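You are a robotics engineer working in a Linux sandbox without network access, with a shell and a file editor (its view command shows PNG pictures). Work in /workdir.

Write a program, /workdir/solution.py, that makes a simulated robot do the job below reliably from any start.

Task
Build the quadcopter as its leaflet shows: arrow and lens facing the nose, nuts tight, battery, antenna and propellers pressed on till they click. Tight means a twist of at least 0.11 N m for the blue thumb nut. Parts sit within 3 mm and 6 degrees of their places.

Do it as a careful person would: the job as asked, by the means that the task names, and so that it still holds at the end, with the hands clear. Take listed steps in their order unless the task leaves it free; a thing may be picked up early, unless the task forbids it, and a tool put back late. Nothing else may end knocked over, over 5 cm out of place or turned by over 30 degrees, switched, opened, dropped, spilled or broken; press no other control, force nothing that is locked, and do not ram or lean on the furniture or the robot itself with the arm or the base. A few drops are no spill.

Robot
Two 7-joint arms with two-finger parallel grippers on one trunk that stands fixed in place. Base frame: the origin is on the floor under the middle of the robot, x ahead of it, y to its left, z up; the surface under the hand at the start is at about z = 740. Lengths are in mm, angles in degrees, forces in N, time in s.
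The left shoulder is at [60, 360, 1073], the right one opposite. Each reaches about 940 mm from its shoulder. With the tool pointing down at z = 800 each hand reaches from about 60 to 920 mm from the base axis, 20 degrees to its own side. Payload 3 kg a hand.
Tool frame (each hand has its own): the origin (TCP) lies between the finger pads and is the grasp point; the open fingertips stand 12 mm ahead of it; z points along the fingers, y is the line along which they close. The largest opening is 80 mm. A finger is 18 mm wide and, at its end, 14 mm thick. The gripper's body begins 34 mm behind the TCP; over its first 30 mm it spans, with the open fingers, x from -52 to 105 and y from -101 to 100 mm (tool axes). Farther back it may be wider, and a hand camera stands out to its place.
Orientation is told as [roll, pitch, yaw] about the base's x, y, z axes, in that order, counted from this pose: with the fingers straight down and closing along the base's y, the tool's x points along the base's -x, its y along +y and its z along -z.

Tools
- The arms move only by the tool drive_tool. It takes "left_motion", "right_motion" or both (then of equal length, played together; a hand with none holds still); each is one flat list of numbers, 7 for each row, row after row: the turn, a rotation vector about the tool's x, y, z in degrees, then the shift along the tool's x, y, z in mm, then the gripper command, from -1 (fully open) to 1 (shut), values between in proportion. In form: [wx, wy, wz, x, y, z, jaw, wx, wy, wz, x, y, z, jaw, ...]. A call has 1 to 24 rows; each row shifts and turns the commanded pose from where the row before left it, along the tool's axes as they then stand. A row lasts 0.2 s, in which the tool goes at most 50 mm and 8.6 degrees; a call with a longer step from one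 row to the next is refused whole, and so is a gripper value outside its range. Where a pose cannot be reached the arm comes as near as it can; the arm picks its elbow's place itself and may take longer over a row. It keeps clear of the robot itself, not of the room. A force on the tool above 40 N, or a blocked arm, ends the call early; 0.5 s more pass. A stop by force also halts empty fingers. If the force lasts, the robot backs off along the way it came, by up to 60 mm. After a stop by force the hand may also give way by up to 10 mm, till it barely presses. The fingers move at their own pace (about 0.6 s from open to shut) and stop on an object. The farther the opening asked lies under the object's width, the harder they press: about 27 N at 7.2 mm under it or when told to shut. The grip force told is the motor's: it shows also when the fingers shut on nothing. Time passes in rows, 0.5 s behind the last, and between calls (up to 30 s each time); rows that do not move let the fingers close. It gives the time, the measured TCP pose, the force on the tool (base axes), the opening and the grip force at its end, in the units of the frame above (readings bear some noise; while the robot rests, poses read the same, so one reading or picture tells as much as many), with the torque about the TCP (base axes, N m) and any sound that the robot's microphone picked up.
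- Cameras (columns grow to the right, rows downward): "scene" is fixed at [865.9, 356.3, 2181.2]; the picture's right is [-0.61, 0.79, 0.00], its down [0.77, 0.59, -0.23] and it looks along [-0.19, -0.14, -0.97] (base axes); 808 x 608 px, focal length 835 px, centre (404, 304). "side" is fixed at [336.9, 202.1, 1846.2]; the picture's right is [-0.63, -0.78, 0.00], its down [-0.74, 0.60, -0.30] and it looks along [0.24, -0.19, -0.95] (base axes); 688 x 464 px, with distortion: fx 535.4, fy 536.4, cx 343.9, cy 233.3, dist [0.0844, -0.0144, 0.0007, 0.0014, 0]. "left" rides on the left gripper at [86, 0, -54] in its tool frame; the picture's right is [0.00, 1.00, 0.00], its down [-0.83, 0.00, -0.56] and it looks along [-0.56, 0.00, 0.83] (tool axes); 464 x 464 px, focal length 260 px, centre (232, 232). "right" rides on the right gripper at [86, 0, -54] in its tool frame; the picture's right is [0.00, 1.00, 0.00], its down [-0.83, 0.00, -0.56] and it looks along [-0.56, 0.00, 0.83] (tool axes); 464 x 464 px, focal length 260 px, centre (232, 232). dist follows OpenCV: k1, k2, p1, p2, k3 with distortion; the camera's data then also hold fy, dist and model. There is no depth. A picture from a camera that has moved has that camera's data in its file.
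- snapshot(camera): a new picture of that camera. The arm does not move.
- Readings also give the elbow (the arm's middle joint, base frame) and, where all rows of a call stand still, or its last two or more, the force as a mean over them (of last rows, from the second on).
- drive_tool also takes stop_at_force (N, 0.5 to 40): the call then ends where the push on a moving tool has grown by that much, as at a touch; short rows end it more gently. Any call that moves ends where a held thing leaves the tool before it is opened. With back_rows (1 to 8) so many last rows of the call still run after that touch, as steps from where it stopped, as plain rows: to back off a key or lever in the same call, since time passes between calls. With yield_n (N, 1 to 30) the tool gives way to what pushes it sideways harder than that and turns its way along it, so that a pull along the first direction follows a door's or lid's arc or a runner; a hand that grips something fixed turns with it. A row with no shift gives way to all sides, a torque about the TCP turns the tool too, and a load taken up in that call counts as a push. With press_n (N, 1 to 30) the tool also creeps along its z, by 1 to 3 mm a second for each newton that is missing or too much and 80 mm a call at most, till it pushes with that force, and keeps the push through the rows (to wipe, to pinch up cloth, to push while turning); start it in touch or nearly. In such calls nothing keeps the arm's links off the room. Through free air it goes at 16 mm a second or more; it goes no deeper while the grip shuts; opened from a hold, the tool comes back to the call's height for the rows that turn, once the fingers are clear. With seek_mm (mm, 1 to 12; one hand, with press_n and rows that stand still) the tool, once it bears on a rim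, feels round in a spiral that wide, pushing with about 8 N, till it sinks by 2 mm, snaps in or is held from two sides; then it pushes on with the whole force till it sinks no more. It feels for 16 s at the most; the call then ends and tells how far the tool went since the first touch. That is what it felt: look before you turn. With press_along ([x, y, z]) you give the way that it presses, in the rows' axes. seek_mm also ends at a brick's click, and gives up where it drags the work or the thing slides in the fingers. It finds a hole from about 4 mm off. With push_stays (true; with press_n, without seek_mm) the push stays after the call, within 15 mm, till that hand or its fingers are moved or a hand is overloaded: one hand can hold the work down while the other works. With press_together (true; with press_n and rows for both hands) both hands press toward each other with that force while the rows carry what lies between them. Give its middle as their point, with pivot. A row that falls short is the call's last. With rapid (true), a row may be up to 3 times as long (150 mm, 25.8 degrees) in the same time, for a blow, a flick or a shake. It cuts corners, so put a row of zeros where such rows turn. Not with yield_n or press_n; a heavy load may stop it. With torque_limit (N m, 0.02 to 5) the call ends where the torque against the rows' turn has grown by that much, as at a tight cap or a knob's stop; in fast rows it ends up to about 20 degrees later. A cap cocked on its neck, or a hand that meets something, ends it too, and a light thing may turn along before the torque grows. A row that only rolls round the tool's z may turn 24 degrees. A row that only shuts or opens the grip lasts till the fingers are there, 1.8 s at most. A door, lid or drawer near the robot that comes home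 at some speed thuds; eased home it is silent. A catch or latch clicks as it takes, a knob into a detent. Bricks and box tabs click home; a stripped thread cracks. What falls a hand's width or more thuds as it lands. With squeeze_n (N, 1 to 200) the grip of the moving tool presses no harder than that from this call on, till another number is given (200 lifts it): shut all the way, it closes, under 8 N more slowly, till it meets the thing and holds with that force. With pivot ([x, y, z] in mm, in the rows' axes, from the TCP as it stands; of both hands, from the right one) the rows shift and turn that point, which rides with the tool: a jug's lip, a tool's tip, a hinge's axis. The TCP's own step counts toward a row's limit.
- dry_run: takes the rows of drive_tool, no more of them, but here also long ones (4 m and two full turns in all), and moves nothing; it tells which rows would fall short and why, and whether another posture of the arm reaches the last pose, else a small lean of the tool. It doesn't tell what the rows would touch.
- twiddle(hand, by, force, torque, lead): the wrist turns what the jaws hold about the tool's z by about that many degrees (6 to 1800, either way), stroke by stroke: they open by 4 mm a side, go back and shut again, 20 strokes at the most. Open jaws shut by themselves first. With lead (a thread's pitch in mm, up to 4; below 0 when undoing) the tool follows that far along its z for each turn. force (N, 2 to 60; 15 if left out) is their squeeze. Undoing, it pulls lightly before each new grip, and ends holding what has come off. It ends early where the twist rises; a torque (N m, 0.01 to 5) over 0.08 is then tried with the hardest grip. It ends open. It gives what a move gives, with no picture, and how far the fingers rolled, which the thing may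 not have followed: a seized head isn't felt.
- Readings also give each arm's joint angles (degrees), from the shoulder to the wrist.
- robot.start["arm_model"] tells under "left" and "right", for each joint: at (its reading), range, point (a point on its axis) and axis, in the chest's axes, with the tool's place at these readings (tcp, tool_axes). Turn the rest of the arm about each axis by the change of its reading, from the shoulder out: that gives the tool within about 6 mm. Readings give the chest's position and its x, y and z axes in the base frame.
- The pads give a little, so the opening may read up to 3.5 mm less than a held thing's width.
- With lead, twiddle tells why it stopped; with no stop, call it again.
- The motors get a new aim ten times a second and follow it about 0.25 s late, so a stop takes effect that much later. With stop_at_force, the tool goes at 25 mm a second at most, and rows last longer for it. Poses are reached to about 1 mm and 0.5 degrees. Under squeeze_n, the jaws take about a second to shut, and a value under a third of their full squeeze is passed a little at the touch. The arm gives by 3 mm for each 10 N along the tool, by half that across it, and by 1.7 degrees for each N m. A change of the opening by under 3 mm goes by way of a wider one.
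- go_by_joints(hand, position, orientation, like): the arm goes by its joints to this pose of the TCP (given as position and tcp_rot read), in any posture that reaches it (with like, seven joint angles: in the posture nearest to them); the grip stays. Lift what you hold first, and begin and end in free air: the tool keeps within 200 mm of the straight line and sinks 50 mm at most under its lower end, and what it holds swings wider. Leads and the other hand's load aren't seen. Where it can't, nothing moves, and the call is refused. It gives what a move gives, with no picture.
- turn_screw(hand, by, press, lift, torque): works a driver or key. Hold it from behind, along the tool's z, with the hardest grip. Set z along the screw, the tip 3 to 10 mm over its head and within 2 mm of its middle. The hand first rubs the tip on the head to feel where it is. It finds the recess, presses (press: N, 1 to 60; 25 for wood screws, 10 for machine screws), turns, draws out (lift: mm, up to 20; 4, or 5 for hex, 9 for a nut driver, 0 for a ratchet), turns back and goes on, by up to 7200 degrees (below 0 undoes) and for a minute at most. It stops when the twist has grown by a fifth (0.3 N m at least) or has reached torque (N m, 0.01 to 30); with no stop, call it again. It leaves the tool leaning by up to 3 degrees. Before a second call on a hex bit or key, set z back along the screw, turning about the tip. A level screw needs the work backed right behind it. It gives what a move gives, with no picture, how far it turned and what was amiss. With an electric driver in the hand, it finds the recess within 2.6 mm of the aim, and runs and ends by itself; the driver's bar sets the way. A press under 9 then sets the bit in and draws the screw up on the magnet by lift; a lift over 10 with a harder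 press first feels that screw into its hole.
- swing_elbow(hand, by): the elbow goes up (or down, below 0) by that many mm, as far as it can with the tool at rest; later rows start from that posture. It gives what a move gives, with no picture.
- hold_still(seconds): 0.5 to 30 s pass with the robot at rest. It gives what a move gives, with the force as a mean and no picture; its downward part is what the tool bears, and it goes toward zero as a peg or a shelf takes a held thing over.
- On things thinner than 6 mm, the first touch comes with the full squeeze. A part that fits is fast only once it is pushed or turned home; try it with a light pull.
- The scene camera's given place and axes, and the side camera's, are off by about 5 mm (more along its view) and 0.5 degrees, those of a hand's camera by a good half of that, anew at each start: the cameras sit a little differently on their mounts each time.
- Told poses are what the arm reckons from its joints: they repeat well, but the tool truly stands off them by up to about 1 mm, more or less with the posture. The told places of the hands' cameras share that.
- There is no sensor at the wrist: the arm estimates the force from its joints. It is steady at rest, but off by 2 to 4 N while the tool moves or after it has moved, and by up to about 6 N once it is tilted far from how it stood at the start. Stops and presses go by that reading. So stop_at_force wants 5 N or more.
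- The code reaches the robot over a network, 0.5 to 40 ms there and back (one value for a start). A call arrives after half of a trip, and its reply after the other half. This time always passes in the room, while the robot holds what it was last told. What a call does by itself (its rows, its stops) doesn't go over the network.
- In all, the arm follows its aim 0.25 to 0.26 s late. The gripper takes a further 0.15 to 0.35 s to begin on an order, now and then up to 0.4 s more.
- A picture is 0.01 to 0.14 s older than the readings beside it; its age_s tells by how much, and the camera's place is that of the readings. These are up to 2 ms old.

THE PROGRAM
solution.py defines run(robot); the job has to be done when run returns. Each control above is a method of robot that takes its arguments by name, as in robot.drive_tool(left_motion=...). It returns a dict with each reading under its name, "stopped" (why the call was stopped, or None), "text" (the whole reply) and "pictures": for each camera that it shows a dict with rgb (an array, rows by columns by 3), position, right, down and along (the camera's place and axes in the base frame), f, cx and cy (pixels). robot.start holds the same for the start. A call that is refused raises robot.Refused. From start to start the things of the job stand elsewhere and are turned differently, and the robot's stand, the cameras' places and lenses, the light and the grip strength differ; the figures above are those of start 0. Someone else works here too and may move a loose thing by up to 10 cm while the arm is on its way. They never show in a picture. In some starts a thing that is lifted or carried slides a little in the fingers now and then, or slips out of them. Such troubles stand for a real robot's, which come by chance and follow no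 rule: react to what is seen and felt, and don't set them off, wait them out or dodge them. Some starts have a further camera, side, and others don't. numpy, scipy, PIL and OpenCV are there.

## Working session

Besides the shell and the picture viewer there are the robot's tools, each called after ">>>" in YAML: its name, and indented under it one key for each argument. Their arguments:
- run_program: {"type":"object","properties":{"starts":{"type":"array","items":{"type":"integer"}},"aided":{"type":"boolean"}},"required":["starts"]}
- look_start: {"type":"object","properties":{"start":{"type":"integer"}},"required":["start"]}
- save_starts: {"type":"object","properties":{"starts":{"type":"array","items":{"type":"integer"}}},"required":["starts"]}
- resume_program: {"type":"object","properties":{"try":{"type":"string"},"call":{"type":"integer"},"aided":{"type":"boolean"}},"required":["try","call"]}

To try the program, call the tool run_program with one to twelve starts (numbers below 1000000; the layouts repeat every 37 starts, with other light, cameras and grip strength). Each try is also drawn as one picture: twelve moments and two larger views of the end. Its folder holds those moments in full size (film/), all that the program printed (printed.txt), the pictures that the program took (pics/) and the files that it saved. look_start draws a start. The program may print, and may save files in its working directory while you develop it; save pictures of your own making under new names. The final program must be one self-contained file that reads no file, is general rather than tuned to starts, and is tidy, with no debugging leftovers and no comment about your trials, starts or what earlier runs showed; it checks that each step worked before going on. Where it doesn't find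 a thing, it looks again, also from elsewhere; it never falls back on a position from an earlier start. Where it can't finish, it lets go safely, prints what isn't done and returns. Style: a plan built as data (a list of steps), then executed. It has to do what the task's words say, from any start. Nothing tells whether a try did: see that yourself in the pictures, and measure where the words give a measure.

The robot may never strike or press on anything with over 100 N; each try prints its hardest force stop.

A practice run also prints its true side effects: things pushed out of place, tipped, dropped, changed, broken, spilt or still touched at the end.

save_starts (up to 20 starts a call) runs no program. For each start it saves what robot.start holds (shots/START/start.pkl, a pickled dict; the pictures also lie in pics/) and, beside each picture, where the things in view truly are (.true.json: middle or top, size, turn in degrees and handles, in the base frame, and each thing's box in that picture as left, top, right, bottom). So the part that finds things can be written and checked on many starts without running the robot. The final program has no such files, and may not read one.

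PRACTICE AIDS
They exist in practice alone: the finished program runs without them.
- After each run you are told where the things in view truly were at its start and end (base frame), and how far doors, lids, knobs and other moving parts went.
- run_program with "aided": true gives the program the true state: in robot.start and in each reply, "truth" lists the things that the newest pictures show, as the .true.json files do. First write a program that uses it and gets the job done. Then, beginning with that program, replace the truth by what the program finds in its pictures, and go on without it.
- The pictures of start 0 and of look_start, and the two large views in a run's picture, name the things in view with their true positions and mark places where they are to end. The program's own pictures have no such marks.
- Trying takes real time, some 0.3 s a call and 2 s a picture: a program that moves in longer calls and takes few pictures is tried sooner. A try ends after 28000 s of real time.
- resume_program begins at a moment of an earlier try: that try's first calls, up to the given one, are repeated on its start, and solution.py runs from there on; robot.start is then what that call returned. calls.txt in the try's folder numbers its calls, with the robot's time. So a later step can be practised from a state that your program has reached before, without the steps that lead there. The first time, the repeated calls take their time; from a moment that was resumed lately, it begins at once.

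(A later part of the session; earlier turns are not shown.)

```bash
cd /workdir
echo ---21; sed -n '/STEP tighten/,$p' runs/028_start21/log.txt | grep -E 'loaded|turned|STEP|SETB' | head -30 | cut -c1-170; for s in 6 14 16 25; do echo ---$s; grep -E 'loaded|turned' runs/028_start$s/log.txt | cut -c1-170; done
```

```text
---21
[483 715s] STEP tighten rear nut
[491 729s] loaded [-0.01 -0.04 0.31 -0.01 0.01 0. ] [ 0.1 -0.07 20.52 0.27 0.51 -176.7 ] [ 0.7 -2.1 3.2] 17.50
[493 735s] turned 0.27 [ -0.11 -0.43 19.72 0.44 -0.1 -56.2 ] [ 1.7 -2.4 3.4] []
[504 752s] loaded [-0.01 -0.02 0.01 0. 0.01 0. ] [ -0.35 -0.35 19.39 0.13 0.1 -176.26] [-0.5 -2.7 4.1] 17.50
[506 758s] turned 0.87 [ -0.34 -0.91 17.99 0.25 -0.18 -56.06] [ 1.8 -1.8 -1.4] []
[521 782s] loaded [-0.05 -0.02 0.18 0.01 -0.01 -0. ] [ -0.29 -0.99 19.77 0.01 -0.26 -92.08] [ 0.2 -3.3 2.4] 17.50
[523 788s] turned 0.67 [-0.49 -0.11 18.58 -0.14 -0.09 28.32] [-0.3 -1.3 -1.6] []
[538 811s] loaded [ 0.01 -0.03 -0.18 0.03 0.02 0. ] [-0.58 0.19 20.13 0.17 0.43 3.98] [ 1.2 -1.7 1.7] 17.10
[540 817s] turned 0.67 [ -0.44 -0.37 18.93 0.33 0.2 123.98] [ 0.5 0.7 -1.3] []
[555 840s] loaded [ 0. 0.01 -0.17 0.03 -0.04 0. ] [-0.22 0.24 19.77 0.1 0.04 79.53] [ 1.5 -3.9 2.3] 17.50
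[557 847s] turned 0.97 [ -0.58 0.24 18.27 -0.19 -0.23 -160.37] [ 1.1 -2. -2.2] []
[572 870s] loaded [-0.04 -0.07 0.18 0.04 -0.01 0. ] [ -0.4 -0.03 20.45 -0.19 0. 165.76] [ 0.2 -1.6 3. ] 17.50
[574 876s] turned 1.67 [ -0.83 -0.49 18.25 0.22 -0.44 -74.14] [ 3.1 -0.4 -2.9] []
[589 902s] loaded [ 0. -0.04 -0.07 -0.01 0.03 -0. ] [ -0.18 0.11 20.27 0.16 0.31 -155.08] [-0.8 -2.5 2.7] 17.50
[591 908s] turned 1.37 [ -0.7 -0.09 18.37 0.26 0.04 -34.98] [ 1.8 -0.8 -1.4] []
[606 936s] loaded [-0.05 -0.03 0.15 0.02 0. -0. ] [ 0.33 -0.3 20.53 0.1 0.47 -89.92] [-1.6 -0.8 1.4] 17.10
[608 942s] turned 1.67 [ 0.9 -0.19 18.33 0.37 0.04 29.88] [-0.3 -1.2 0.3] []
[623 969s] loaded [-0.06 -0.08 0.13 0.08 -0.01 -0. ] [ 0.16 -0.24 21.04 0.02 0.23 -54.77] [ 2.4 -2.7 1.5] 17.10
[625 975s] turned 1.77 [-0.31 -0.03 18.74 -0.01 0.27 65.53] [ 1. 0.7 -1.4] []
[640 1000s] loaded [-0.05 -0.1 -0. 0.08 -0.01 -0. ] [ -0.43 -0.08 20.14 -0.1 0.13 -36.97] [ 3.6 -1.1 3.8] 17.50
[642 1006s] turned 1.27 [-0.44 0.01 18.34 -0.11 0.22 83.13] [ 0. -0.6 -1. ] []
[649 1017s] SETBACK the rear nut does not come tight
[657 1031s] loaded [-0.01 -0.08 -0.18 0.07 -0.01 0. ] [ -0.65 0.17 20.67 -0.05 0.36 -13.64] [ 0.8 -2.7 3.3] 17.10
[659 1037s] turned 1.27 [ -0.86 -0.52 18.87 0.1 0.41 106.16] [ 0.3 2.5 -1.5] []
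[674 1060s] loaded [ 0.01 0. -0.31 0.05 -0.03 -0. ] [-0.15 0.62 19.59 -0.45 0.04 65.72] [ 0.9 -1.6 3.6] 17.50
[676 1066s] turned 0.87 [ 0.1 0.48 18.2 0.62 -0.95 -174.37] [ 1.1 -0.8 -1.6] []
[691 1093s] loaded [-0.01 0.02 -0.13 0.01 -0.01 -0. ] [ 0.32 0.38 19.82 -0.19 0.02 119.24] [ 2.3 -1.3 4.3] 17.10
[693 1099s] turned 0.77 [ 0.2 0.31 18.52 0.14 -0.4 -120.66] [ 3. 0.9 -1.7] []
[708 1126s] loaded [-0.02 -0.1 0.14 0.05 0. -0. ] [ -0.13 0.15 20.31 -0.13 -0.25 177.04] [ 0. -3.8 2.2] 17.50
[710 1132s] turned 1.27 [ -0.56 0.06 18.51 0.16 -0. -63.06] [ 1. -2.5 -1.5] []
---6
[470 702s] loaded [-0.01 -0.03 0.11 0.02 -0. -0. ] [ -0.37 -0.39 19.36 -0.37 0.69 180. ] [-3.2 -1.6 5. ] 17.70
[472 708s] turned 0.67 [ -0. -0.41 18.16 -0.07 -0.33 -59.9 ] [0.1 0.3 2.4] []
[483 725s] loaded [ 0. 0.02 0.22 0. 0.02 -0. ] [ -0.45 -0.02 20.64 0.05 0.04 -178.41] [-2.4 -1.8 6. ] 17.70
[485 731s] turned 1.37 [ -0.13 -0.26 18.74 0.09 -0.11 -58.41] [-0.9 0.2 1.2] []
[496 748s] loaded [ 0. -0.04 -0.24 0.03 0.02 -0. ] [ 0.14 0.63 20.55 0.29 0.23 -179.63] [-2.3 -1.5 5.3] 17.40
[498 754s] turned 1.17 [ -0.18 -0.13 18.85 -0.18 -0.18 -59.43] [-0.2 0.1 -0.3] []
[513 780s] loaded [ 0.03 -0.05 0.1 0.02 0.04 0. ] [ -0.17 -0.13 20.22 0.11 0.07 -129.61] [-3. -0.4 2.6] 17.70
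[515 786s] turned 1.17 [-0.64 0.18 18.52 -0.05 -0.03 -9.81] [-0.1 0.3 0.1] []
[530 810s] loaded [-0. -0.03 0.12 -0. 0.02 -0. ] [ 0.28 0.47 20. 0.09 0.25 -48.21] [-3.7 -2.4 5.6] 17.40
[532 816s] turned 0.77 [-0.12 0.55 18.7 0.05 0.21 71.79] [-1.5 0.2 0.1] []
[547 838s] loaded [ 0.04 -0.04 -0.18 0.04 0.04 0. ] [ 0.35 0.19 20.42 -0.13 0.16 36.34] [-2.3 -1.2 6.2] 17.40
[549 844s] turned 1.27 [ 0.03 -0.5 18.62 -0.16 0.36 156.74] [-2.4 -0.3 1.7] []
[564 870s] loaded [ 0.1 -0.01 -0.24 0.06 0.03 -0. ] [-0.12 0.28 19.99 -0.51 -0.02 85.5 ] [-4.5 -1.3 6.8] 17.40
[566 877s] turned 1.57 [ -0.24 -0.01 17.89 0.36 -0.44 -154.3 ] [-1.5 -1.1 3. ] []
---14
[429 651s] loaded [-0. 0.05 0.05 -0.04 0.03 0. ] [ -0.24 0.06 20.08 0.2 0.34 -163.53] [-1.7 0.2 4.8] 17.20
[431 657s] turned 0.07 [ 0.08 0.09 19.48 0.28 -0.03 -43.03] [-0.7 -0.8 3.4] []
[442 674s] loaded [-0.02 0.05 -0.2 -0.02 0.01 0. ] [ 0.78 0.14 20.41 -0.28 0.24 -162.89] [-0.6 0.1 6.4] 17.20
[444 680s] turned 1.17 [ 1.31 1.04 18.71 0.34 -0.04 -42.89] [0.2 3.2 3.5] []
[459 704s] loaded [-0.02 0.03 -0.06 -0.01 0. -0. ] [ -0.32 -0.4 20.54 0.11 -0.23 -154.03] [-0.7 -0.4 5.1] 17.20
[461 710s] turned 1.07 [ -0.08 -0.93 18.94 0.08 -0.38 -34.13] [2.9 1.6 3.9] []
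[472 727s] loaded [-0.02 0.05 -0.09 -0.04 0.01 -0. ] [ -0.1 -0.4 20.18 0.09 0.27 -153.16] [-0.2 1.1 5.7] 17.70
[474 733s] turned 0.77 [ 0. -0.31 18.88 0.15 -0.12 -32.86] [ 0.9 1.3 -0.5] []
[489 756s] loaded [-0.04 -0.01 -0.21 -0.03 -0.03 -0. ] [ -0.3 0.4 19.54 0.21 -0.11 -65.62] [-1. -0.8 5.2] 17.70
[491 762s] turned 0.47 [-0.08 0.58 18.54 -0.01 -0.11 54.38] [-0.4 1.3 4.7] []
---16
[452 726s] loaded [ 0.05 -0.08 0.31 0.02 0.05 0. ] [ 0.4 -0.17 20.44 0.1 -0.04 -145.4 ] [0. 0.3 6.2] 17.80
[454 732s] turned 0.87 [ 0.03 -0.69 19.04 -0.06 -0.15 -25.4 ] [1.4 0.9 0.9] []
[465 749s] loaded [-0.01 -0.02 -0. -0. 0.01 -0. ] [ -0.08 -0.04 20.17 0.39 0.69 -179.23] [0.6 1. 7.3] 17.80
[467 755s] turned 1.57 [ 0.01 0.02 18.07 0.2 0.01 -58.94] [0.7 0.5 0.1] []
[478 772s] loaded [ 0.08 -0.11 0.07 0.06 0.07 -0. ] [ -0.03 0.08 20.14 -0.15 -0.02 -145.39] [ 1.6 -0.5 6.8] 17.80
[480 778s] turned 1.57 [ -0.45 -0.32 18.04 -0.09 0.13 -25.39] [ 3.7 -1.5 2.7] []
---25
[402 638s] loaded [-0.02 0.02 0.01 -0.01 0.01 0. ] [ -0.18 -0.06 20.1 0.14 0.06 -145.13] [-1. -1.1 4.9] 17.60
[404 644s] turned 0.27 [ 0.22 -0.11 19.3 0.29 -0.06 -25.23] [0.4 0.4 2.9] []
[415 662s] loaded [-0. 0. -0.27 -0. 0.01 0. ] [ -0.08 -0.05 20.16 0.22 0.04 -145.04] [-0.8 -1. 4.3] 17.70
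[417 668s] turned 0.97 [ -0.13 -0.54 18.66 0.22 -0. -24.74] [ 0.8 0.2 -0.3] []
[432 694s] loaded [-0.01 0. -0.01 0.02 -0.02 -0. ] [ 0.65 0.11 20.14 -0.48 0.1 171.49] [ 0.1 -0.6 5.5] 17.60
[434 700s] turned 0.97 [ 0.1 0.19 18.64 0.17 -0.01 -68.41] [-0.3 0. -0.9] []
[445 717s] loaded [ 0.04 -0.04 -0.23 0.02 0.04 0. ] [ -0.17 -0.09 20.17 -0.08 0.1 -130.71] [-0.2 -0.5 4.7] 17.40
[447 723s] turned 1.37 [ -0.27 -0.81 18.27 0.18 0.3 -10.71] [-0.9 -3.4 -0.3] []
[462 750s] loaded [ 0.07 0.01 -0.09 -0.05 0.03 -0. ] [ 0.26 0.14 19.69 0.04 -0.28 -71.21] [-1.1 -1.3 4.6] 17.60
[464 756s] turned 1.07 [ 0.56 -0.19 18.09 -0.08 0.04 49.09] [ 1. -1.3 -0.3] []
```

```bash
cd /workdir; ls; wc -l src/*.py; cat src/a_geometry.py src/e_hand.py
```

```text
build.py
dev.py
exp
pics
runs
shots
solution.py
src
start0
tmp
  153 src/a_geometry.py
  102 src/b_parts.py
  234 src/c_vision.py
  185 src/d_search.py
  132 src/e_hand.py
  134 src/f_kit.py
   92 src/g_bench.py
  388 src/h_moves.py
  271 src/i_job.py
 1691 total
import collections
import copy
import functools
import itertools

import cv2
import numpy as np
from numpy.linalg import inv
from scipy.spatial import ConvexHull, cKDTree
from scipy.spatial.transform import Rotation


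# ---------------------------------------------------------------- poses (4 x 4 matrices, mm and degrees)

def pose(p=(0, 0, 0), rot=(0, 0, 0)):
    """The pose with position p and rotation vector rot."""
    T = np.eye(4)
    T[:3, :3] = Rotation.from_rotvec(np.array(rot, float), degrees=True).as_matrix()
    T[:3, 3] = p
    return T


def flat(x, y, z, yaw=0.0):
    return pose((x, y, z), (0, 0, yaw))


def apply(T, points):
    return np.asarray(points, float) @ T[:3, :3].T + T[:3, 3]


def shifted(T, by):
    out = T.copy()
    out[:3, 3] += by
    return out


def rotvec(T):
    return Rotation.from_matrix(T[:3, :3]).as_rotvec(degrees=True)


def yaw_of(T):
    return np.degrees(np.arctan2(T[1, 0] - T[0, 1], T[0, 0] + T[1, 1]))


def tilt_of(T):
    return np.degrees(np.arccos(np.clip(T[2, 2], -1, 1)))


def wrap(angle, period=360.0):
    return (angle + period / 2) % period - period / 2


def unit(v):
    return v / np.maximum(np.linalg.norm(v, axis=-1, keepdims=True), 1e-9)


def nudged(T, step):
    """T shifted by step[:3] and turned about its own origin by step[3:], both in the outer axes."""
    out = pose(rot=step[3:]) @ T
    out[:3, 3] = T[:3, 3] + step[:3]
    return out


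# ---------------------------------------------------------------- shapes made of convex solids

def circle(r, x=0.0, y=0.0, n=20):
    a = (np.arange(n) + 0.5) * 2 * np.pi / n
    return np.c_[np.cos(a), np.sin(a)] * r * (1 + 3.3 / n ** 2) + (x, y)


def rect(lx, ly, r=0.0, x=0.0, y=0.0):
    """Outline of a rectangle whose corners are rounded with radius r."""
    arc = np.linspace(0, np.pi / 2, 5 if r else 1)
    corners = [np.c_[np.cos(arc + k * np.pi / 2), np.sin(arc + k * np.pi / 2)] * r + (sx * (lx / 2 - r), sy * (ly / 2 - r))
               for k, (sx, sy) in enumerate(((1, 1), (-1, 1), (-1, -1), (1, -1)))]
    return np.vstack(corners) + (x, y)


def turned(outline, angle):
    return outline @ flat(0, 0, 0, angle)[:2, :2].T


def solid(colour, *levels):
    """The convex hull of outlines at given heights: solid(colour, (outline, z), (outline, z), ...)."""
    return np.vstack([np.c_[outline, np.full(len(outline), z)] for outline, z in levels]), colour


def prism(colour, outline, z0, z1):
    return solid(colour, (outline, z0), (outline, z1))


def decal(colour, outline, z):
    return prism(colour, outline, z - 0.05, z + 0.03)


def lathe(colour, profile, x=0.0, y=0.0, n=20):
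    return solid(colour, *[(circle(r, x, y, n), z) for r, z in profile])


def walls(colour, lx, ly, r, inner_x, inner_y, z0, z1, x=0.0):
    """Four walls round a rectangular pocket."""
    outer = rect(lx, ly, r, x)
    inner = rect(inner_x, inner_y, 0, x)
    n = len(outer) // 4
    ring = np.vstack([outer, outer])
    return [prism(colour, np.vstack([ring[k * n + n // 2:k * n + n + n // 2 + 1], inner[[k, (k + 1) % 4]]]), z0, z1)
            for k in range(4)]


class Shape:
    """Coloured convex solids, with points along their edges, that rays can be cast at."""

    def __init__(self, solids):
        self.corners = [points for points, _ in solids]
        self.colours = np.array([colour for _, colour in solids], float)
        self.planes, samples = [], []
        for index, points in enumerate(self.corners):
            hull = ConvexHull(points)
            self.planes.append(np.unique(hull.equations.round(5), axis=0))
            normals = hull.equations[:, :3]
            for face, side in zip(*np.nonzero(hull.neighbors > np.arange(len(normals))[:, None])):
                other = hull.neighbors[face, side]
                a, b = points[np.delete(hull.simplices[face], side)]
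                length = np.linalg.norm(b - a)
                if normals[face] @ normals[other] < 0.9999 and length > 0.2:
                    n = int(np.ceil(length))
                    rest = np.r_[(b - a) / length, normals[face], normals[other], length / n, index]
                    samples.append(np.c_[a + np.outer((np.arange(n) + 0.5) / n, b - a), np.tile(rest, (n, 1))])
        self.points, self.tangents, self.left, self.right, lengths, owners = np.split(
            np.vstack(samples), [3, 6, 9, 12, 13], axis=1)
        self.lengths, self.owners = lengths[:, 0], owners[:, 0].astype(int)
        self.centres = np.array([(c.min(0) + c.max(0)) / 2 for c in self.corners])
        self.radii = np.array([np.linalg.norm(c - m, axis=1).max() for c, m in zip(self.corners, self.centres)])
        self.low, self.high = self.points.min(0), self.points.max(0)

    def cast(self, origin, rays):
        """For each unit ray: the distance to the first solid, its index (-1 for none) and the normal there."""
        depth = np.full(len(rays), np.inf)
        which = np.full(len(rays), -1)
        normal = np.zeros((len(rays), 3))
        offsets = self.centres - origin
        near = (offsets ** 2).sum(1)[:, None] - (offsets @ rays.T) ** 2 < self.radii[:, None] ** 2
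        for index in np.flatnonzero(near.any(1)):
            chosen = np.flatnonzero(near[index])
            planes = self.planes[index]
            slope = rays[chosen] @ planes[:, :3].T
            t = -(planes[:, :3] @ origin + planes[:, 3]) / np.where(slope == 0, 1e-12, slope)
            entries = np.where(slope < 0, t, -np.inf)
            entry = entries.max(1)
            hit = (entry > 0) & (entry < np.where(slope >= 0, t, np.inf).min(1)) & (entry < depth[chosen])
            chosen = chosen[hit]
            depth[chosen], which[chosen], normal[chosen] = entry[hit], index, planes[entries[hit].argmax(1), :3]
        return depth, which, normal


# ---------------------------------------------------------------- a hand with its camera

DOWN = pose(rot=(0, 180, 0))
FINGER = Shape(finger_solids())


class Setback(Exception):
    """A step did not go as planned."""


def tool(x, y, z, yaw=0.0, pitch=0.0, roll=0.0):
    """A pose of the tool: pointing down and turned by yaw, then leaning about its own y and x."""
    return flat(x, y, z, yaw) @ DOWN @ pose(rot=(0, pitch, 0)) @ pose(rot=(roll, 0, 0))


def backed(T, by):
    return T @ pose((0, 0, -by))


def raised(T, by):
    return shifted(T, (0, 0, by))


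class Hand:
    def __init__(self, robot, name):
        self.robot, self.name = robot, name
        model = robot.start['arm_model'][name]
        self.shoulder = np.array(robot.start['chest position']) + model['point'][0]
        self.side = np.sign(self.shoulder[1])
        self.heard = []
        self.read(robot.start)
        self.aim, self.opening = self.tcp, 80.0
        self.held, self.in_hand, self.grip_width, self.grip_outline = None, None, 0.0, None
        self.camera = Camera(inv(self.tcp) @ told_pose(robot.start['pictures'][name]))

    def read(self, reply):
        turn = Rotation.from_euler('xyz', reply[self.name + '_tcp_rot'], degrees=True).as_rotvec(degrees=True)
        self.tcp = pose(reply[self.name + '_position'], turn) @ DOWN
        self.width = reply[self.name + '_gripper_width']
        self.force = np.array(reply[self.name + '_contact_force'], float)
        self.reply = reply
        self.heard += [line for line in reply.get('text', '').splitlines() if line.startswith('heard')]

    def bearing(self, p):
        return np.degrees(np.arctan2(p[1] - self.shoulder[1], p[0] - self.shoulder[0]))

    def spin(self, T):
        """How far the wrist is turned from the middle of its range at pose T."""
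        return wrap(yaw_of(T @ DOWN) - self.bearing(T[:3, 3]) + 45 * self.side)

    def stretch(self, T):
        """The least distance from the shoulder to the wrist at pose T."""
        x, y, z = apply(inv(backed(T, 207)), self.shoulder)
        return np.hypot(np.hypot(x, y) - 88, z)

    def reaches(self, T):
        return abs(self.spin(T)) < 170 and self.stretch(T) < 710 and self.leans_well(T)

    def leans_well(self, T):
        """Whether the tool does not point far back at the shoulder."""
        return T[:3, 2] @ unit((self.shoulder - T[:3, 3]) * (1, 1, 0)) < (0.55 if T[2, 2] < -0.7 else -0.5)

    def path(self, a, b, step=45.0):
        """Poses on the way from a to b, turning the way round that the wrist allows."""
        yaws = [self.spin(T) + self.bearing(T[:3, 3]) - 45 * self.side for T in (a, b)]
        leans = [rotvec(flat(0, 0, 0, -yaw) @ T @ DOWN) for yaw, T in zip(yaws, (a, b))]
        turn = abs(yaws[1] - yaws[0]) + np.linalg.norm(leans[1] - leans[0])
        n = int(np.ceil(max(np.linalg.norm(b[:3, 3] - a[:3, 3]) / step, turn / 8.2, 1)))
        return [flat(*(a[:3, 3] + s * (b[:3, 3] - a[:3, 3])), yaws[0] + s * (yaws[1] - yaws[0]))
                @ pose(rot=leans[0] + s * (leans[1] - leans[0])) @ DOWN for s in np.arange(1, n + 1) / n]

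    def rows(self, poses):
        steps = [inv(a) @ b for a, b in zip([self.aim] + poses, poses)]
        return [float(v) for step in steps for v in (*rotvec(step), *step[:3, 3], 1 - self.opening / 40)]

    def drive(self, poses, **options):
        """Runs through the poses; gives False where the robot stopped before the last."""
        for first in range(0, len(poses), 24):
            batch = poses[first:first + 24]
            self.read(self.robot.drive_tool(**{self.name + '_motion': self.rows(batch)}, **options))
            if "on the row's line" in self.reply['text']:
                way = unit(batch[-1][:3, 3] - self.aim[:3, 3])
                self.aim = min(batch, key=lambda T: np.linalg.norm(T[:3, 3] - self.tcp[:3, 3]))
                self.aim = shifted(self.aim, way * (way @ (self.tcp - self.aim)[:3, 3]))
                return False
            if self.reply['stopped'] or 'is now the measured' in self.reply['text']:
                self.aim = self.tcp
                return False
            self.aim = batch[-1]
        return True

    def poses(self, goals, step=45.0):
        return [T for a, b in zip([self.aim, *goals], goals) for T in self.path(a, b, step)]

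    def go(self, *goals, step=45.0, still=1, **options):
        poses = self.poses(goals, step)
        return self.drive(poses + poses[-1:] * still, **options)

    def roll(self, angle, step=22.0, **options):
        """Turns the tool about its own z."""
        turns = np.linspace(0, angle, int(abs(angle) / step) + 2)[1:]
        return self.drive([self.aim @ flat(0, 0, 0, turn) for turn in turns], **options)

    def set_jaws(self, opening, **options):
        self.opening = float(np.clip(opening, 0, 80))
        self.drive([self.aim] * 3, **options)

    def look(self):
        picture = self.robot.snapshot(camera=self.name)['pictures'][self.name]
        self.aim = self.tcp
        fingers = [(FINGER, self.tcp @ flat(0, 0, 0, a) @ pose((0, self.width / 2, 0))) for a in (0, 180)]
        return View(picture, self.camera, self.tcp, fingers)


def box_points(xs, ys, z, spacing):
    sides = [np.linspace(a, b, int(np.ceil((b - a) / spacing)) + 1) for a, b in (xs, ys)]
    return grid(*sides, z).reshape(-1, 3)


FINGER_POINTS = np.vstack([box_points((-5.5, 5.5), (0, 14), 12.5, 4), box_points((-9, 9), (0, 14), 9, 4.5),
                           box_points((-10, 10), (19, 19), -9, 4), box_points((-11, 11), (26, 26), -20, 4)])
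BODY_POINTS = np.vstack([box_points((-20, 20), (-101, 101), -35, 9), box_points((-52, -27), (-16, 16), -47, 9),
                         box_points((74, 110), (-13, 13), -51, 9), box_points((28, 74), (0, 0), -72, 9),
                         box_points((-32, 32), (-103, 103), -62, 16), box_points((-32, 32), (-103, 103), -100, 32),
                         *[np.c_[circle(r), np.full(20, z)] for r, z in ((50, -110), (58, -160), (64, -220), (64, -280))]])


def finger_points(opening):
    one = FINGER_POINTS + (0, opening / 2, 0)
    return np.vstack([one, one * (1, -1, 1)])
```

```bash
cd /workdir; cat src/i_job.py
```

```text
# ---------------------------------------------------------------- the job

PITCH, RUN_DOWN = 0.8, 2070


def snapped(hand):
    return any(word in sound for sound in hand.heard for word in ('snap', 'click'))


def sits(part, support):
    """Whether a part of the drone is seen at its seat."""
    return len(support) > 10 and support.mean() > 0.4 and np.linalg.norm(part.misfit[:3]) < 2.5


class Job(Handler):
    def choose_site(self, frame):
        """A pose for the frame, in easy reach of both hands, with as few parts as can be in the drone's way."""
        places = grid(np.arange(340.0, 620, 10), np.arange(-180.0, 181, 10)).reshape(-1, 3)[:, :2]
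        outline, feet = DRONE.top[::60, :2], DRONE.top[np.abs(DRONE.top[:, :2]).max(1) < 95][::40, :2]
        fixed = self.bench.furniture.distances()
        tall = Relief(self.bench.furniture.heights > 35).distances().at(places)
        loose = [(part, Relief().add(apply(part.T, part.kind.top)).distances()) for part in self.bench.loose if part is not frame]
        options = []
        for yaw in range(0, 180, 10):
            cost = (np.linalg.norm((places - (440, 0)) * (1, 1.3), axis=1) / 120 + np.maximum(230 - tall, 0) / 5
                    + np.maximum(32 - fixed.at(places[:, None] + turned(feet, yaw)).min(1), 0))
            for part, distance in loose:
                gap = distance.at(places[:, None] + turned(outline, yaw)).min(1)
                if part.kind.name == 'antenna':
                    gap = np.minimum(gap, distance.at(places) - 115)
                cost += (gap < 30) * (2 if part.kind.name == 'antenna' else 1) + np.maximum(55 - gap, 0) / 100
            options += [(cost.min(), flat(*places[cost.argmin()], TABLE, yaw + turn)) for turn in (0, 180)]
        best = min(cost for cost, _ in options)
        return [T for cost, T in sorted(options, key=lambda option: option[0]) if cost < best + 0.4]

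    def make_room(self, part, T):
        """Moves loose parts out of the way of a part that is to go to pose T."""
        needed = Relief().add(apply(T, part.kind.top)).grown(26)
        for other in list(self.bench.loose):
            close = other.kind.name == 'antenna' and np.linalg.norm((other.T - self.site)[:2, 3]) < 140
            if other is not part and (close or needed.at(apply(other.T, other.kind.top)).any()):
                self.shift(other)

    def fetch(self, part, goals=None):
        """Takes the part properly, so that it can be put at one of the goals; gives the hand and that goal's index."""
        room = self.bench.room(part)
        for _ in range(3):
            best = None
            for grasp in self.grasps(part, part.T, goals or [part.T], room)[:12]:
                for index, goal in enumerate(goals or [part.T]):
                    G = goal @ grasp.on_part
                    if grasp.hand.reaches(G):
                        cost = grasp.cost + 10 * room.depth([G], grasp.width + 9)[0] + np.interp(abs(grasp.hand.spin(G)), (0, 150, 170), (0, 1.5, 5))
                        cost += min(room.depth([G], grasp.width + 9, wide=True)[0], 40) / 20
                        if best is None or cost < best[0]:
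                            best = cost, grasp, index
            note('fetch', part.kind.name, part.T[:2, 3], best and (best[0], best[1].cost, best[1].hand.name))
            if best and best[0] < 22:
                self.take(part, best[1])
                return best[1].hand, best[2]
            self.shift(part, goals)
        raise Setback(f'no good grasp for the {part.kind.name}')

    def lay_out(self, step):
        """Moves the frame to where both hands can work all round it."""
        frame = self.loose_part(KINDS[step.kind], np.eye(4))
        sites = self.choose_site(frame)
        ways = [(grasp.cost + np.abs(yaw_of(inv(frame.T) @ T)) / 180 + rank / 10, grasp, T)
                for grasp in self.grasps(frame, frame.T)[:30] for rank, T in enumerate(sites)
                if grasp.hand.reaches(T @ inv(grasp.swing) @ grasp.on_part)]
        if not ways:
            raise Setback('the frame is out of reach')
        _, grasp, self.site = min(ways, key=lambda way: way[0])
        note('site', offset_of(self.site), grasp.hand.name, offset_of(grasp.on_part @ DOWN), grasp.cost)
        self.make_room(frame, self.site)
        self.take(frame, grasp)
        self.set_down(grasp.hand, self.site)
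        self.site = frame.T
        self.bench.loose.remove(frame)
        self.bench.built[step.name] = frame

    # ---- watching the drone

    def sight_drone(self, views):
        """Refines the poses of the drone's parts from the views; gives the supports of their edges, or None if it has moved."""
        parts = list(self.bench.built.values())
        before = [part.T for part in parts]
        supports = fit_together(parts, views)
        note('drone', offset_of(inv(before[0]) @ parts[0].T), np.concatenate(supports).mean(), np.array([s.mean() if len(s) else -1 for s in supports]))
        if np.concatenate([[0], *supports]).mean() > 0.45:
            self.site = parts[0].T
            return dict(zip(self.bench.built, supports))
        for part, T in zip(parts, before):
            part.T = T
        return None

    def view_drone(self, hand, base, place):
        """Looks at the drone with the tool at a place on one of its parts, and follows it where it has moved."""
        for _ in range(3):
            if np.abs(offset_of(inv(base.T @ place) @ hand.tcp)).max() > 3:
                self.travel(hand, base.T @ place, 40)
            view = self.look(hand)
            supports = self.sight_drone([view])
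            if supports:
                return view, supports
            drone = self.bench.drone()
            if self.seek(hand, drone):
                self.bench.move_drone(drone.T)
        raise Setback('the drone is not to be found')

    # ---- putting parts on

    def line_up(self, hand, goal):
        """Brings the held part to the goal from above, making up for the arm's own small miss."""
        aim = wanted = goal @ inv(hand.in_hand)
        for attempt in range(5):
            hand.go(raised(aim, 5), aim, step=3)
            miss = apply(inv(goal) @ hand.tcp @ hand.in_hand, hand.held.kind.holes) - hand.held.kind.holes
            note('line', offset_of(inv(goal) @ hand.tcp @ hand.in_hand))
            if np.linalg.norm(miss[:, :2], axis=1).max() < 0.3 + 0.05 * attempt:
                break
            aim = aim @ pose(*np.split(offset_of(inv(hand.tcp) @ wanted) * (1 if attempt == 0 else 0.7), 2))

    def lower(self, hand, goal, force):
        """Lowers the held part to a little beyond the goal, or till it bears."""
        start, total = hand.aim, (hand.tcp @ hand.in_hand - goal)[2, 3] + 2
        depths = np.r_[np.arange(1, min(7, total)), np.arange(7, total - 5, 3), np.arange(max(total - 5, 7), total), total]
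        hand.drive([raised(start, -depth) for depth in (*depths, total)], stop_at_force=force)
        note('lower', offset_of(inv(goal) @ hand.tcp @ hand.in_hand), hand.force, bool(hand.reply['stopped']), hand.heard)

    def insert(self, step, short, force):
        """Fetches the step's part and lowers it till it is at most `short` over its seat; gives the hand and the seat."""
        kind, base = KINDS[step.kind], self.bench.built[step.base]
        part = self.loose_part(kind, base.T @ step.seat)
        if part.kind is not kind:
            self.stand_up(self.fetch(part)[0])
        self.make_room(part, base.T @ step.seat)
        hand, index = self.fetch(part, [base.T @ step.seat @ twin for twin in kind.twins])
        seat = step.seat @ kind.twins[index]
        for aside in ((0, 0), (0, 0), (0.8, 0), (-0.8, 0), (0, 0.8), (0, -0.8)):
            first, _ = self.view_drone(hand, base, raised(seat, kind.entry + 38) @ inv(hand.in_hand))
            hand.go(raised(base.T @ seat, kind.entry + 5) @ inv(hand.in_hand), step=8)
            if not self.sight_drone([first, self.look(hand)]):
                continue
            goal, hand.heard = base.T @ seat, []
            self.line_up(hand, goal @ pose((*aside, kind.entry + 2.5)))
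            self.lower(hand, goal, force)
            self.look(hand)
            if (part.T - goal)[2, 3] < short:
                return hand, seat
            hand.go(raised(hand.aim, (goal - part.T)[2, 3] + kind.entry + 8), step=5)
        part.failed.append(inv(hand.in_hand))
        raise Setback(f'the {step.name} does not go on')

    def leave(self, hand, step, seat):
        """Lets go of the part at its seat, and checks that it sits there."""
        part, base = self.let_go(hand), self.bench.built[step.base]
        part.T, part.base, part.seat = base.T @ seat, base, seat
        self.bench.loose.remove(part)
        self.bench.built[step.name] = part
        for turn in (0, -60 * np.sign(hand.spin(hand.aim))):
            support = self.view_drone(hand, base, inv(base.T) @ hand.aim @ flat(0, 0, 0, -turn))[1][step.name]
            note('RESULT', step.name, part.misfit, support.mean(), len(support))
            if sits(part, support):
                return
        self.bench.loose.append(self.bench.built.pop(step.name))
        raise Setback(f'the {step.name} does not sit right')

    def lay(self, step):
        hand, seat = self.insert(step, 2, 9)
        self.leave(hand, step, seat)

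    def click(self, step):
        hand, seat = self.insert(step, 3.5, 9)
        for _ in range(5):
            if not snapped(hand):
                hand.go(raised(hand.aim, -1.2), step=1)
                note('press', offset_of(inv(self.bench.built[step.base].T @ seat) @ hand.tcp @ hand.in_hand), hand.force, hand.heard)
        if not snapped(hand):
            hand.go(raised(hand.aim, hand.held.kind.entry + 12), step=4)
            raise Setback(f'the {step.name} does not click')
        self.leave(hand, step, seat)

    def screw(self, step):
        """Runs a nut down to just over its seat; drawn tight alone, it would tip the canopy."""
        hand, seat = self.insert(step, 7, 6)
        left = RUN_DOWN
        while True:
            stroke = min(left, hand.spin(hand.aim) + 140)
            hand.roll(stroke)
            left -= stroke
            if left < 1:
                break
            hand.set_jaws(27)
            hand.roll(hand.spin(hand.aim) - 140)
            hand.go(hand.aim @ pose((0, 0, stroke * PITCH / 360)), still=0)
            hand.set_jaws(0)
        hand.in_hand = inv(hand.tcp) @ self.bench.built[step.base].T @ seat
        self.leave(hand, step, seat)

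    def tighten(self, step):
        """Turns a nut till the hardest grip slips on it, at about 0.15 N m.

        The fingers bear down on it, which keeps the drone from turning along; they slide down the nut once they slip."""
        nut = self.bench.built[step.name]
        hand = min(self.hands, key=lambda hand: np.linalg.norm((hand.tcp - nut.T)[:2, 3]))
        for _ in range(10):
            hand.opening = 27
            yaw = hand.bearing(nut.T[:3, 3]) - 45 * hand.side + 130
            self.view_drone(hand, nut, inv(nut.T) @ tool(*nut.T[:2, 3], nut.T[2, 3] + 55, yaw))
            grip = tool(*nut.T[:2, 3], nut.T[2, 3] + 20.3, yaw)
            hand.go(raised(grip, 8), step=12, still=0)
            hand.go(grip, step=3)
            hand.go(shifted(grip, (grip - hand.tcp)[:3, 3]))
            hand.set_jaws(0)
            hand.go(raised(hand.aim, -2.2))
            gripped, height = hand.width > 15, hand.tcp[2, 3]
            note('loaded', nut.misfit, offset_of(inv(nut.T) @ hand.tcp @ DOWN), hand.force, hand.width)
            hand.roll(240, step=10)
            sunk = height - hand.tcp[2, 3] - 240 * PITCH / 360
            note('turned', sunk, offset_of(inv(nut.T) @ hand.tcp @ DOWN), hand.force, hand.heard)
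            hand.set_jaws(27)
            hand.go(raised(hand.aim, 37), step=12)
            before = nut.base.T
            self.view_drone(hand, nut, inv(nut.T) @ hand.aim)
            if gripped and sunk > 0.45 and nut.misfit[2] < 0.6 and abs(yaw_of(inv(before) @ nut.base.T)) < 15:
                return
        raise Setback(f'the {step.name} does not come tight')

    def inspect(self, step):
        """Looks at the whole drone from two sides."""
        frame, hand = self.bench.built['frame'], min(self.hands, key=lambda hand: np.linalg.norm((hand.tcp - self.site)[:2, 3]))
        views = [self.view_drone(hand, frame, inv(frame.T) @ self.lookout(hand, frame.T[:3, 3], 150, turn))[0] for turn in (0, 90 * hand.side)]
        supports = self.sight_drone(views) or {}
        amiss = [name for name, part in self.bench.built.items()
                 if part.base and len(supports.get(name, ())) > 30 and not sits(part, supports[name])]
        if amiss:
            raise Setback('not at its place: ' + ', '.join(amiss))

    # ---- running the plan

    def attempt(self, action, *arguments):
        """Runs an action with free hands, again after each setback; tells whether it worked."""
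        for _ in range(7):
            try:
                self.free_hands()
                action(*arguments)
                return True
            except (Setback, self.hands[0].robot.Refused) as setback:
                print('Setback:', setback)
                note('SETBACK', setback)
        return False

    def withdraw(self):
        for hand in self.hands:
            self.park(hand)

    def execute(self, plan):
        """Runs the steps in their order; gives those that are not done."""
        left = list(plan)
        while left and self.attempt(getattr(self, left[0].action), left[0]):
            left.pop(0)
        self.attempt(self.withdraw)
        return left


def run(robot):
    left = Job(robot).execute(PLAN)
    print('Not done: ' + ', '.join(f'{step.action} {step.name}' for step in left) if left else 'The quadcopter is built.')
```

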